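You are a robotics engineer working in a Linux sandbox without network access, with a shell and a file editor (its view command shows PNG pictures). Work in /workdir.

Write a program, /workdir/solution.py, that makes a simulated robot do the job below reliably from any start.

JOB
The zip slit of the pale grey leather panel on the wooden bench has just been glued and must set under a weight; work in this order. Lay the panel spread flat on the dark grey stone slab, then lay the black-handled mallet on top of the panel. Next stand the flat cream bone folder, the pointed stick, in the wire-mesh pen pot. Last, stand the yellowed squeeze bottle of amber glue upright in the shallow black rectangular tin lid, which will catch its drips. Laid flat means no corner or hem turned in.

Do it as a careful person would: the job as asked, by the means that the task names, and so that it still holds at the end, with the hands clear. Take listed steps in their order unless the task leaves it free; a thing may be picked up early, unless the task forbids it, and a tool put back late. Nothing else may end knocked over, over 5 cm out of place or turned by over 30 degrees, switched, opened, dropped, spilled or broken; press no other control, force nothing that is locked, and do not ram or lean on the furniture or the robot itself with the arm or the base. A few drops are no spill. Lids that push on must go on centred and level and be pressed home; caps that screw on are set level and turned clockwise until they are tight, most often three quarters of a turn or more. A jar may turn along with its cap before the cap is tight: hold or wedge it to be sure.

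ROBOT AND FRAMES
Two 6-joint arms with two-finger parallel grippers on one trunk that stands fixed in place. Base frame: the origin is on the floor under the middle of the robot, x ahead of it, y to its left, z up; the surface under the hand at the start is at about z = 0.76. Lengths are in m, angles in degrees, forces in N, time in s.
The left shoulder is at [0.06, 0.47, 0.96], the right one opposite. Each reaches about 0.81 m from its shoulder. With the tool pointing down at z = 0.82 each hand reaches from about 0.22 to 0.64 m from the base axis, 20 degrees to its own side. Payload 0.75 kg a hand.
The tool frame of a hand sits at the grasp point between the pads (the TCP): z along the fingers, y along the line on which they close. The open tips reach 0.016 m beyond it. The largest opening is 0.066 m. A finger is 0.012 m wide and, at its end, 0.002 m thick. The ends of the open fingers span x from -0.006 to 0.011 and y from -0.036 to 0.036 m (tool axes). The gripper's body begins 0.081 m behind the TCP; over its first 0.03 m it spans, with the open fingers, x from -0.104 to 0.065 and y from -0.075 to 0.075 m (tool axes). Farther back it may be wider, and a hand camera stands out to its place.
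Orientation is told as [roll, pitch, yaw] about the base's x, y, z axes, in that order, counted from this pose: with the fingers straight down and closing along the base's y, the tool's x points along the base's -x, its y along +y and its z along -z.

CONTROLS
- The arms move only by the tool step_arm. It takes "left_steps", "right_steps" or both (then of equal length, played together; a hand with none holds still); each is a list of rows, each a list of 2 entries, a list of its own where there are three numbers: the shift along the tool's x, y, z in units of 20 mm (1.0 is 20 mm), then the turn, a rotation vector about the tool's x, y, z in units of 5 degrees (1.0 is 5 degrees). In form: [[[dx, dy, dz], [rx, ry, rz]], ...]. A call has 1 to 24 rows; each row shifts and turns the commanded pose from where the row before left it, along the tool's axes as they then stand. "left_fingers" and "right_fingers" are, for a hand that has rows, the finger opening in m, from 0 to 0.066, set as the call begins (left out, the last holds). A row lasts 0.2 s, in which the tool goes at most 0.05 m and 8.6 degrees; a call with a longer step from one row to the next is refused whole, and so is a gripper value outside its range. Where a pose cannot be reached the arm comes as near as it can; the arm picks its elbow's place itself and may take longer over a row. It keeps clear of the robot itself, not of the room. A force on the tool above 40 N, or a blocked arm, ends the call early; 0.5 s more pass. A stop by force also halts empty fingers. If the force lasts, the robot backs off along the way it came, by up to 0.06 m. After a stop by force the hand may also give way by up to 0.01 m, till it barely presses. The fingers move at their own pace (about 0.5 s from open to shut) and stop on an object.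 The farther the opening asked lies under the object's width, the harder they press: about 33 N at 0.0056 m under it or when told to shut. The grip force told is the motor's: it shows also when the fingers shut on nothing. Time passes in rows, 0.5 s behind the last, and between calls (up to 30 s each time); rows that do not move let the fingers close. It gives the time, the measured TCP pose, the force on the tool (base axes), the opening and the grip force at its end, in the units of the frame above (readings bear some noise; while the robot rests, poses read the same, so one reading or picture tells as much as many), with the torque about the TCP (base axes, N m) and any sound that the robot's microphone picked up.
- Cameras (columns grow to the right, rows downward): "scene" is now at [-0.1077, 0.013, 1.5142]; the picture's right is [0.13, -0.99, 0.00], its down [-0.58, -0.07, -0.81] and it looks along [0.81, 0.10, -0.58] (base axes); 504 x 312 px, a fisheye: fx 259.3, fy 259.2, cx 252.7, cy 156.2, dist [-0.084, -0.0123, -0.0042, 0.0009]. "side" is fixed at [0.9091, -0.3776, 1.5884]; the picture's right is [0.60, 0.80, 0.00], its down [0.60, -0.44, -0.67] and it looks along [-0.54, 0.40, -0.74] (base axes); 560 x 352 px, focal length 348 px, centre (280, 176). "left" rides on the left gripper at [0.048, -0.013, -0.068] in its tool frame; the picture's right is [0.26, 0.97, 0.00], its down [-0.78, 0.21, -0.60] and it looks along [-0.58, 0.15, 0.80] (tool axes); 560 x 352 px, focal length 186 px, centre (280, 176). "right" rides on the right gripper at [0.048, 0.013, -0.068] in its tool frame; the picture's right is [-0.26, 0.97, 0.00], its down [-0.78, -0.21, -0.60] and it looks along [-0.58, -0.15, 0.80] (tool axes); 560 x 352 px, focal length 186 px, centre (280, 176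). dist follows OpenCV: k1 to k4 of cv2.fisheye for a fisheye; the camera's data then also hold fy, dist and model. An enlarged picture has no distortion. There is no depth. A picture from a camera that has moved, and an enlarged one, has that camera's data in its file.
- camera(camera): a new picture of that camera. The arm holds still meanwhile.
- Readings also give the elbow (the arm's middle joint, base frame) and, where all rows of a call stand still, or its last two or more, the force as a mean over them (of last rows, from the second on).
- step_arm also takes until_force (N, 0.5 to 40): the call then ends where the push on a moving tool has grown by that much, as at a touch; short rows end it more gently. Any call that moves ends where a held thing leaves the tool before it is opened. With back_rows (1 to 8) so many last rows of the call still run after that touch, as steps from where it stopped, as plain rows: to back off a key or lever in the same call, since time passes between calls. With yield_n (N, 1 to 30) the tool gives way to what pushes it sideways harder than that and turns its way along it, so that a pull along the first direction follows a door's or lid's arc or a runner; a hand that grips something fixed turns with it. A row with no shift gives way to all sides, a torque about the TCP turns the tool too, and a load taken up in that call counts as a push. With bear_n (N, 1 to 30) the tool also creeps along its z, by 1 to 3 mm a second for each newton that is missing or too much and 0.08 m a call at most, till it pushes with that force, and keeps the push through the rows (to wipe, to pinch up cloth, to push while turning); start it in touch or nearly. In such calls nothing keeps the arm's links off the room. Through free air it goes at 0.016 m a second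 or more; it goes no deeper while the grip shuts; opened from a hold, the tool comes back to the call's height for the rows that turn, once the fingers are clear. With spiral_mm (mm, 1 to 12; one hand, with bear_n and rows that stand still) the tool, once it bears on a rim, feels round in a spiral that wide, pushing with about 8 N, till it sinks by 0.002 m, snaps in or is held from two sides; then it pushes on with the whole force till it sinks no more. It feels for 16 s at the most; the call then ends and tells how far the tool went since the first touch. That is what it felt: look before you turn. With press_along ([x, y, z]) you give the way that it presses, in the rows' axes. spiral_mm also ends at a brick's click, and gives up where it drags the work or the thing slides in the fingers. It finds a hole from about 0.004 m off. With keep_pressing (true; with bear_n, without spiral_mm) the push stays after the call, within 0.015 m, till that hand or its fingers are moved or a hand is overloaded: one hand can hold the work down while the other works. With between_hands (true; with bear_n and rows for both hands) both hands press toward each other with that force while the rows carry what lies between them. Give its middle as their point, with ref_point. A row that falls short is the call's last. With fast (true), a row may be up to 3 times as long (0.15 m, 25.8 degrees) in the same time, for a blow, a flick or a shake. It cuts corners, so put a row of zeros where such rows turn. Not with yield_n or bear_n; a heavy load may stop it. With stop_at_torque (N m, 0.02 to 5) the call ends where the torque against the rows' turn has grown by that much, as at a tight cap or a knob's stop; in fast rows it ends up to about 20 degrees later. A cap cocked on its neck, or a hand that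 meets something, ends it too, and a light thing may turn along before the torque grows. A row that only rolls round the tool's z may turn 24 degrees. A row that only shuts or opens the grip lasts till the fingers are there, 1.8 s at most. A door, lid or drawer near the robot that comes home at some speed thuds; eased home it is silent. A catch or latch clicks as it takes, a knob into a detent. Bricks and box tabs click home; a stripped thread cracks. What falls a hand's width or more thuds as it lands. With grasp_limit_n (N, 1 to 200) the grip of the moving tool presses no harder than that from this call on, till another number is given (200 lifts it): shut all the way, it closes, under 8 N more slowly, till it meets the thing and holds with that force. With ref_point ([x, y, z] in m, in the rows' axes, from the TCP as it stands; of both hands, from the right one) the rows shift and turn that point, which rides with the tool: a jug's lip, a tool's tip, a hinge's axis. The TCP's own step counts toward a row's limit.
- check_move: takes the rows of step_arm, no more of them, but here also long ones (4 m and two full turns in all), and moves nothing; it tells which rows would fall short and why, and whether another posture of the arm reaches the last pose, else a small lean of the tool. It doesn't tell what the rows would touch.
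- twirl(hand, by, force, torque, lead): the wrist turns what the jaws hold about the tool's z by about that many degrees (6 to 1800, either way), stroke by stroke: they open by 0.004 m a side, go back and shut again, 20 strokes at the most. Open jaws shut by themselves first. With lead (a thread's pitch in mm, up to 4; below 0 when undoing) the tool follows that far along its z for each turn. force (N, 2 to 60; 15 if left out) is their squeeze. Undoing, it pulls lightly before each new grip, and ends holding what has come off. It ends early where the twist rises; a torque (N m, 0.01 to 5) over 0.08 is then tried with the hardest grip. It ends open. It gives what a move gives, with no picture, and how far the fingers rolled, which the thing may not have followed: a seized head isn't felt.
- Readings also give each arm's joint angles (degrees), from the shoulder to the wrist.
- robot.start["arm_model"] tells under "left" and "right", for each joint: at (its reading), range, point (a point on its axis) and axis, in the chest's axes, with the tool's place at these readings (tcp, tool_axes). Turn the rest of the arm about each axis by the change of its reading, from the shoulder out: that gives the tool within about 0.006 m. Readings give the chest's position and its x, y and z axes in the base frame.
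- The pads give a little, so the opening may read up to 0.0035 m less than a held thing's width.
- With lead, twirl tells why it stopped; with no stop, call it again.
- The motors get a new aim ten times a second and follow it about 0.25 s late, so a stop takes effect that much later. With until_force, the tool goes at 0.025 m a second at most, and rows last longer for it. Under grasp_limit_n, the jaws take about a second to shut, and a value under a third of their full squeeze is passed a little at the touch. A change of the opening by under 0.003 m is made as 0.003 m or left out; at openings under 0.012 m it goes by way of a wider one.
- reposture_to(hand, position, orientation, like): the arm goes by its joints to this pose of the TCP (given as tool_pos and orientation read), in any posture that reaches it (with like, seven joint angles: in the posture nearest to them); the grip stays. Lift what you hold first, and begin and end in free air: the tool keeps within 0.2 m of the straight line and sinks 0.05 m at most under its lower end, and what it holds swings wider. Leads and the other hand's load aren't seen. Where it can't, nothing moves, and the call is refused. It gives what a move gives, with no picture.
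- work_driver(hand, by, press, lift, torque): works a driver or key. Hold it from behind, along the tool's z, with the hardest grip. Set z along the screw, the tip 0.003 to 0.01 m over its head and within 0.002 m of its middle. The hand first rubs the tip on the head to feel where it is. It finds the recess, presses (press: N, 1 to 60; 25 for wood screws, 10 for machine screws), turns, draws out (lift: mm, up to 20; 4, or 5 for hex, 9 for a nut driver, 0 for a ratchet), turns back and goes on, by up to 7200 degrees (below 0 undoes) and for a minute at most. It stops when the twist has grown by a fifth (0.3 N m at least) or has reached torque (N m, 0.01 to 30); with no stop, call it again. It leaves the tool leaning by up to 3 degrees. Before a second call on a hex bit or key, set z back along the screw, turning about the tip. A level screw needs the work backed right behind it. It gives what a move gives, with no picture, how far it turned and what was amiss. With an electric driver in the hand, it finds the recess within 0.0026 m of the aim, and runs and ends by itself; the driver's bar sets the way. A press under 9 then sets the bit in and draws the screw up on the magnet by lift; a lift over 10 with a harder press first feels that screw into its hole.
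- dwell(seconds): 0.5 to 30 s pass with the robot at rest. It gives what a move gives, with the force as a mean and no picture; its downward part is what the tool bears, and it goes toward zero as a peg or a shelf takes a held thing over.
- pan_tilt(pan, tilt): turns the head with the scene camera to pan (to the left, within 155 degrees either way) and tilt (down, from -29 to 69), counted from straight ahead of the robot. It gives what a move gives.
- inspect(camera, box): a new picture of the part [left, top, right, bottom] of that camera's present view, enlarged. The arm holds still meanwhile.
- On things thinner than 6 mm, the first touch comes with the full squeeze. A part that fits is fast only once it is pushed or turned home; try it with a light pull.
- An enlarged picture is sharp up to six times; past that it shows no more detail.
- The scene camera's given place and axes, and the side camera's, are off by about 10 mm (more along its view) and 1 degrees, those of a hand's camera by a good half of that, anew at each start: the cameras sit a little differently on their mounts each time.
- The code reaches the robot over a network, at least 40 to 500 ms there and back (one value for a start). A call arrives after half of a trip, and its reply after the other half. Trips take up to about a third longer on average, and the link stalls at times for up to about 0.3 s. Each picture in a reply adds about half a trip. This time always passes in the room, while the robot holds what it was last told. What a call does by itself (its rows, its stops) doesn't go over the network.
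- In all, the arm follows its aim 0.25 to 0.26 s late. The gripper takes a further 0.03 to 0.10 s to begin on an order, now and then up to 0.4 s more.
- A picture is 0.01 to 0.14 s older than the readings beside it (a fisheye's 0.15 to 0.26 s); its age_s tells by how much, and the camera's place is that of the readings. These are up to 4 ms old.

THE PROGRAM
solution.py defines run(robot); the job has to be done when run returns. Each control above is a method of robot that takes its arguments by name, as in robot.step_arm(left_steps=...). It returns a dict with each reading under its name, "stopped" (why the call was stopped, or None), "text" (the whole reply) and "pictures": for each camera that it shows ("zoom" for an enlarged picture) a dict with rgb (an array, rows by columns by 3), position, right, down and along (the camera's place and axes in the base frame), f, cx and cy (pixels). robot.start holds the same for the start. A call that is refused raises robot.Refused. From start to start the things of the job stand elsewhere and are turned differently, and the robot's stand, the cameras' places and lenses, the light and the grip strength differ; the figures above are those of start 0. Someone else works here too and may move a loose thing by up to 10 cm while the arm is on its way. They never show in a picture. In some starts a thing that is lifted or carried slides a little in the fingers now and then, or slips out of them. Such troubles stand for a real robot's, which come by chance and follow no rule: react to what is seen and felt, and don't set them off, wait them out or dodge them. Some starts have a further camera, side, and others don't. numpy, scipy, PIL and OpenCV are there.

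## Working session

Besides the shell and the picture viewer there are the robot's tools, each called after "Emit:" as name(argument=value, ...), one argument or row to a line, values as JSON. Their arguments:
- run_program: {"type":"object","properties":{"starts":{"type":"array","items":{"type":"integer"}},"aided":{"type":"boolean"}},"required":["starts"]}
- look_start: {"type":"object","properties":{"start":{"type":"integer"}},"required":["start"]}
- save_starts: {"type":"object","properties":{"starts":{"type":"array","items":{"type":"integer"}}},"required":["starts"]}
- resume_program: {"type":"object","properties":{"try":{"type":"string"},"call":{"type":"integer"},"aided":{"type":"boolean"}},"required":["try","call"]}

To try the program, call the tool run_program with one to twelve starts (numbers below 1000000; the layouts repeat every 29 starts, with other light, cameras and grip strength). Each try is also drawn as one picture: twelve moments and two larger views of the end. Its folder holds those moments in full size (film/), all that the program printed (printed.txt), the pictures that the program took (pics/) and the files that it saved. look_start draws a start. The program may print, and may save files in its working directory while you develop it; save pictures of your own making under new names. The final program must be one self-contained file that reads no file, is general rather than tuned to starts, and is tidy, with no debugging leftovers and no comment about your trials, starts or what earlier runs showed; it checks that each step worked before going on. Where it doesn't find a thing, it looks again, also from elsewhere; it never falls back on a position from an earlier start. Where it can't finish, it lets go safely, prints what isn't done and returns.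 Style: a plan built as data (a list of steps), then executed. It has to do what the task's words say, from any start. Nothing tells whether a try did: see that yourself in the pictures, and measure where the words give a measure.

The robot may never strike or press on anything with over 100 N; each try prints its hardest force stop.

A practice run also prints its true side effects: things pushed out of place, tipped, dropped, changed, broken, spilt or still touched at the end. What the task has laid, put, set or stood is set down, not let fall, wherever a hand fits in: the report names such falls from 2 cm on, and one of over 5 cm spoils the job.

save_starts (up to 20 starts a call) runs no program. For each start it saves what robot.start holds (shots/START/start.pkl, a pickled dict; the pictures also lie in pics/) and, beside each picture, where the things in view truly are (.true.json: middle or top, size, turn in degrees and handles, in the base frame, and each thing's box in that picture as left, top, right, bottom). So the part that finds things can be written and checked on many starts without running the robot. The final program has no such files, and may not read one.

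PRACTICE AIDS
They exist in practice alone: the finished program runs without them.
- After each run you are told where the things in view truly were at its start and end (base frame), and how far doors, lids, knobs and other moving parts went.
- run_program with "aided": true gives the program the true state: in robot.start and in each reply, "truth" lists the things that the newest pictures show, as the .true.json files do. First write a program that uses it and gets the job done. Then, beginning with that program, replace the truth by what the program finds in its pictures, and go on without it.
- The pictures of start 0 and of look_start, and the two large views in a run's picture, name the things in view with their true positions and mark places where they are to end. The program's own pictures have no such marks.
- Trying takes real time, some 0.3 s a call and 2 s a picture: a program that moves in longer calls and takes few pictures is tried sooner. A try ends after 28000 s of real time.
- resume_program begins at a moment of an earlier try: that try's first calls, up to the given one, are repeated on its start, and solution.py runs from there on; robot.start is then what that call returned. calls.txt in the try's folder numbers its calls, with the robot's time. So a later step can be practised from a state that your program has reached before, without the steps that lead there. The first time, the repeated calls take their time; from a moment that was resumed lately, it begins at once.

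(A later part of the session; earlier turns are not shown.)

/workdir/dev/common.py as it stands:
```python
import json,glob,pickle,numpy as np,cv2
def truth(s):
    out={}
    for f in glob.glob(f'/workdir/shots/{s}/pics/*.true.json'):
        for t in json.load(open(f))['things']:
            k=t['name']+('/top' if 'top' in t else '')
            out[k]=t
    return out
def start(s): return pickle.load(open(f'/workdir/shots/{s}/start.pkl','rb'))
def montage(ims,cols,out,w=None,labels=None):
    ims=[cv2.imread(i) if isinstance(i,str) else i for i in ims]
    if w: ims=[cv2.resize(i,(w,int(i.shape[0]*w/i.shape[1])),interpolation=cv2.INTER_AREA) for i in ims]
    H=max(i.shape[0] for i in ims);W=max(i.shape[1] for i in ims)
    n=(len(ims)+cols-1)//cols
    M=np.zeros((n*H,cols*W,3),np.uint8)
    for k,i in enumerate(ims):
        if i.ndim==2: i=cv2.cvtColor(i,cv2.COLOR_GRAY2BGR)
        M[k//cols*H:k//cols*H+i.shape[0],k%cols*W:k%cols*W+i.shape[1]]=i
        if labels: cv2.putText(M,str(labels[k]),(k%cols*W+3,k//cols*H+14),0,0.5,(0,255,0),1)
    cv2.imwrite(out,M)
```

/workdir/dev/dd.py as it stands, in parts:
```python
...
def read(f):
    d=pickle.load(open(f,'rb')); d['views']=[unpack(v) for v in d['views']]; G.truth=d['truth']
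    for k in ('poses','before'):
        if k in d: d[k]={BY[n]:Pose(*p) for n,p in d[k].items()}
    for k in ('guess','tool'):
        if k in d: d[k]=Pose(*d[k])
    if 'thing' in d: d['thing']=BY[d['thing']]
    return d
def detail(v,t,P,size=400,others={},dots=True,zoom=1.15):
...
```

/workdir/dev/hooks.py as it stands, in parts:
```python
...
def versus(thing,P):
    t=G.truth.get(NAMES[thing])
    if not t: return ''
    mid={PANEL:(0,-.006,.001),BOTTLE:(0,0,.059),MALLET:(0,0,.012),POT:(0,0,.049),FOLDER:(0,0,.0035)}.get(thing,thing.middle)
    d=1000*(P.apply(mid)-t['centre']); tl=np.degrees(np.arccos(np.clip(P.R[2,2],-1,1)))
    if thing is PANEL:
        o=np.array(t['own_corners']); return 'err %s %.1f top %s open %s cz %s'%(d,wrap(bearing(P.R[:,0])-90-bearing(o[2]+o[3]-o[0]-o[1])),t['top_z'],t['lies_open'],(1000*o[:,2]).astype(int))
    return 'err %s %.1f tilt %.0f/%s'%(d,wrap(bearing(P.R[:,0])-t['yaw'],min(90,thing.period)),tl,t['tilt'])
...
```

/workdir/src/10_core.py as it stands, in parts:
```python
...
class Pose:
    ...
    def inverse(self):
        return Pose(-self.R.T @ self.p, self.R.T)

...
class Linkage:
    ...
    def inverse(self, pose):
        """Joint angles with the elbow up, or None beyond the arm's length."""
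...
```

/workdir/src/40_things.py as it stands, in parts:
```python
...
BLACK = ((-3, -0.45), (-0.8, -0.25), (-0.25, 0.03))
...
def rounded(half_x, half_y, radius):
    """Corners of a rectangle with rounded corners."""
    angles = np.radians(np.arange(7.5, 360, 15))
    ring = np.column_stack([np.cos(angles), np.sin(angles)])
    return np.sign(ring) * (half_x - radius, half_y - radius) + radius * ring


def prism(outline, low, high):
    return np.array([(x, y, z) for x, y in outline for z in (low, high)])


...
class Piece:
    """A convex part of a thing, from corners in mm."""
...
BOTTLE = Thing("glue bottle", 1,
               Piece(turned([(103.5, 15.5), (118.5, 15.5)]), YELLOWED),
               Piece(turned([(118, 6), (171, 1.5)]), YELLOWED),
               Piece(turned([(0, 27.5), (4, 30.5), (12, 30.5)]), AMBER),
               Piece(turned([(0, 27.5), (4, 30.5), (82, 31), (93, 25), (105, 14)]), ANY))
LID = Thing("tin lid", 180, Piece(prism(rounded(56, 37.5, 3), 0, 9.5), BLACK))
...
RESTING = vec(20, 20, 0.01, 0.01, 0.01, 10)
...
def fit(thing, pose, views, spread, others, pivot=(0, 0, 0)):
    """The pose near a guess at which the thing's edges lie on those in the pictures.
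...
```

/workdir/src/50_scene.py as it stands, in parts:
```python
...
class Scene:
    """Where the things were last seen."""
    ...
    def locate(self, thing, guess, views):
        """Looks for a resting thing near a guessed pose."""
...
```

Emit:
resume_program(
  try="014_start14",
  call=78,
)

```text
start 14: the program ran to its end; ended at 112 s after 11 calls; force stops 0; side effects: none; picture: runs/017_start14/film.png
truly, at the start (base frame, m): bag panel in work middle [0.33, -0.217, 0.761], its own corners [[0.241, -0.134, 0.761], [0.272, -0.323, 0.762], [0.403, -0.302, 0.761], [0.372, -0.113, 0.761]], 100% lying open; granite slab top [0.401, 0.009, 0.789], turned -88.0 degrees; two-faced mallet middle [0.678, -0.161, 0.772], turned 14.0 degrees; blunt bone folder middle [0.331, 0.145, 0.763], turned 7.0 degrees; pen pot top [0.524, 0.27, 0.764], turned 180.0 degrees; used glue bottle middle [0.612, 0.051, 0.819], turned 10.0 degrees; ink pad lid top [0.464, -0.193, 0.764], turned -89.0 degrees; lift-off lid of the ink pad middle [0.464, -0.193, 0.765], turned -89.0 degrees; granite slab middle [0.401, 0.009, 0.775], turned -88.0 degrees; nozzle cap of the used glue bottle middle [0.612, 0.051, 0.898], turned 10.0 degrees; pen pot middle [0.524, 0.27, 0.809], turned 180.0 degrees
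truly, at the end (base frame, m): bag panel in work middle [0.405, 0.007, 0.791], its own corners [[0.334, 0.103, 0.791], [0.332, -0.089, 0.792], [0.464, -0.088, 0.791], [0.459, 0.104, 0.791]], 100% lying open; granite slab top [0.401, 0.009, 0.789], turned -88.0 degrees; two-faced mallet middle [0.653, -0.179, 0.772], turned 13.0 degrees; blunt bone folder middle [0.331, 0.145, 0.763], turned 7.0 degrees; pen pot top [0.524, 0.27, 0.764], turned 180.0 degrees; used glue bottle middle [0.612, 0.051, 0.819], turned 10.0 degrees; ink pad lid top [0.464, -0.193, 0.764], turned -89.0 degrees; lift-off lid of the ink pad middle [0.464, -0.193, 0.765], turned -89.0 degrees; nozzle cap of the used glue bottle middle [0.612, 0.051, 0.898], turned 10.0 degrees; granite slab middle [0.401, 0.009, 0.775], turned -88.0 degrees; pen pot middle [0.524, 0.27, 0.809], turned 180.0 degrees
0 [61.4 51.7] r699 z784 F28 [-2.2  1.8] 
jog -2 4 [60.1 54.7] r696 z784 F28 [-0.6 -3.5] 
jog -2 4 [58.3 58.5] r687 z784 F28 [-0.7 -3.7] 
jog -2 4 [56.3 62.5] r679 z784 F26 [-0.1 -3.4] 
jog -2 4 [54.3 66.6] r669 z784 F26 [-0.8 -4.1] 
jog -12 -3 [43.9 64.7] r661 z885 F8 [4.3 2.3] 
jog 10 -22 [51.5 42.3] r703 z931 F29 [-1.9  1.4] 
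jog 3 -12 [55.2 28.9] r711 z963 F32 [-1.9  0.5] 
rep [38.2 68.9] r643 z915 F24 [ 4.2 -1.3] 
None 108.9
rep [57.1 28.9] r704 z935 F32 [-2.6  0.2] 
None 110.5
rep [40.  68.7] r634 z890 F25 [ 3.6 -1.7] 
None 112.0
```

View /workdir/dev/v.png

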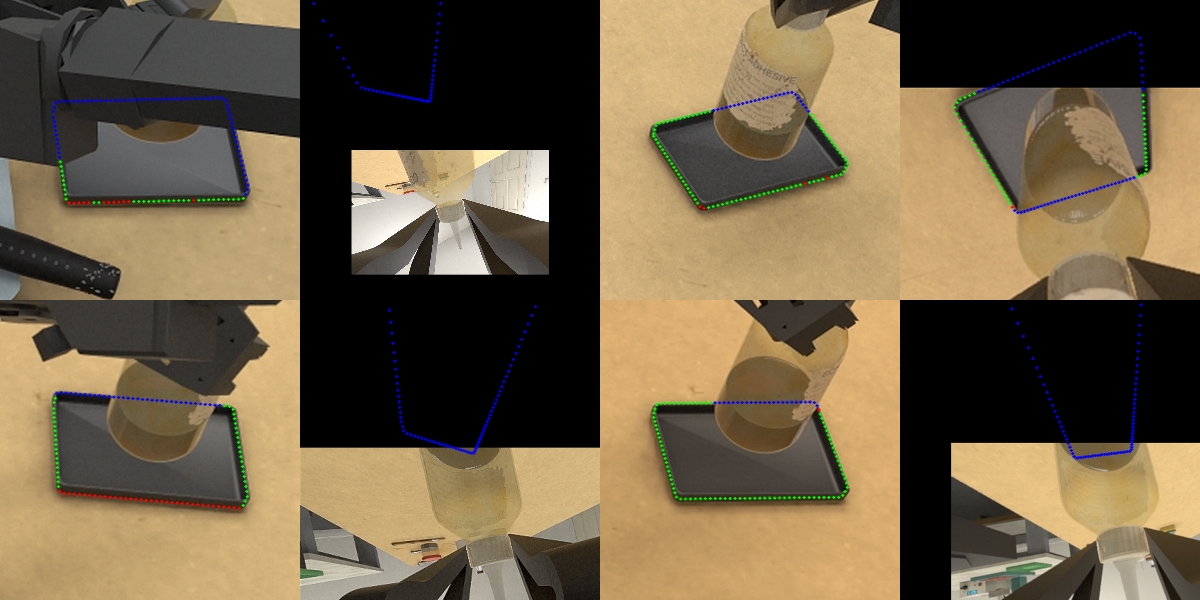

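```bash
cd /workdir && cat > dev/lidtest.py <<'E'
exec(open('/workdir/dev/dd.py').read())
ims=[]
LID.pieces=(Piece(prism(rounded(55.5, 37, 3), 9, 9.5), BLACK),Piece(prism(rounded(56, 37.5, 3), 0.5, 9), BLACK))
for f in sorted(glob.glob(sys.argv[1])):
    d=read(f); g=sorted(glob.glob(os.path.dirname(f)+'/d*.pkl')); b=read(g[g.index(f)-1]); d=read(f)
    held=d['tool']*b['tool'].inverse()*b['guess']
    sc=Scene(None,None); sc.poses=dict(d['poses']); sc.poses[BOTTLE]=held
    print(f,'held bottle',versus(BOTTLE,held),'head',versus(BOTTLE,fit(BOTTLE,held,d['views'][:1],RESTING,{})[0]))
    for vs in (d['views'][1:],d['views'][:1]):
        if sc.locate(LID,d['guess'],vs): print('   ','%.2f'%sc.support.get(LID,0),versus(LID,sc[LID]))
    ims+=[detail(d['views'][0],LID,sc[LID],300,{BOTTLE:held})]
    for h in [x for x in g if 'survey' in x][:2]:
        e=read(h); sc.poses=dict(e['poses']); sc.locate(LID,sc[LID],e['views']); print('   survey %.2f'%sc.support[LID],versus(LID,sc[LID]))
    ims+=[detail(e['views'][0],LID,sc[LID],300)]
montage(ims,4,'/workdir/dev/v.png')
E
python dev/lidtest.py 'runs/014_*/d*_lid.pkl'
```

```text
runs/014_start14/d042_lid.pkl held bottle err [0.1 3.5 0.7] 0.2 tilt 1/1 head err [0.1 3.5 0.7] 0.2 tilt 1/1
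   survey 0.96 err [ 0.8  1.8 -0.2] 0.2 tilt 0/0
   survey 0.87 err [ 0.9  1.8 -0.2] 0.2 tilt 0/0
runs/014_start17/d045_lid.pkl held bottle err [ 1.6 -2.7 -1.1] -0.4 tilt 2/1 head err [ 2.4 -5.6 -1.1] 0.1 tilt 2/1
    1.00 err [-2.7 -3.8 -0.2] 1.8 tilt 0/0
    0.98 err [-0.1 -5.  -0.2] -2.4 tilt 0/0
   survey 0.92 err [ 1.  -4.1 -0.3] -0.8 tilt 0/0
   survey 0.94 err [ 1.  -4.  -0.2] -0.7 tilt 0/0
runs/014_start25/d030_lid.pkl held bottle err [ 6.   3.2 -0.4] 0.1 tilt 1/1 head err [ 6.   6.4 -0.3] 0.2 tilt 1/1
    0.75 err [ 2.4  3.4 -0.2] 1.5 tilt 0/0
   survey 0.96 err [ 4.8  3.5 -0.2] 1.3 tilt 0/0
   survey 0.83 err [ 5.   3.5 -0.2] 1.4 tilt 0/0
runs/014_start4/d043_lid.pkl held bottle err [5.7 0.5 1.3] 0.1 tilt 1/1 head err [4.5 2.9 1.3] 0.0 tilt 1/1
    0.78 err [ 3.7 -0.9 -0.2] -0.2 tilt 0/0
   survey 0.92 err [ 4.3 -0.6 -0.2] 0.3 tilt 0/0
   survey 0.91 err [ 4.5 -0.6 -0.2] 0.2 tilt 0/0
```

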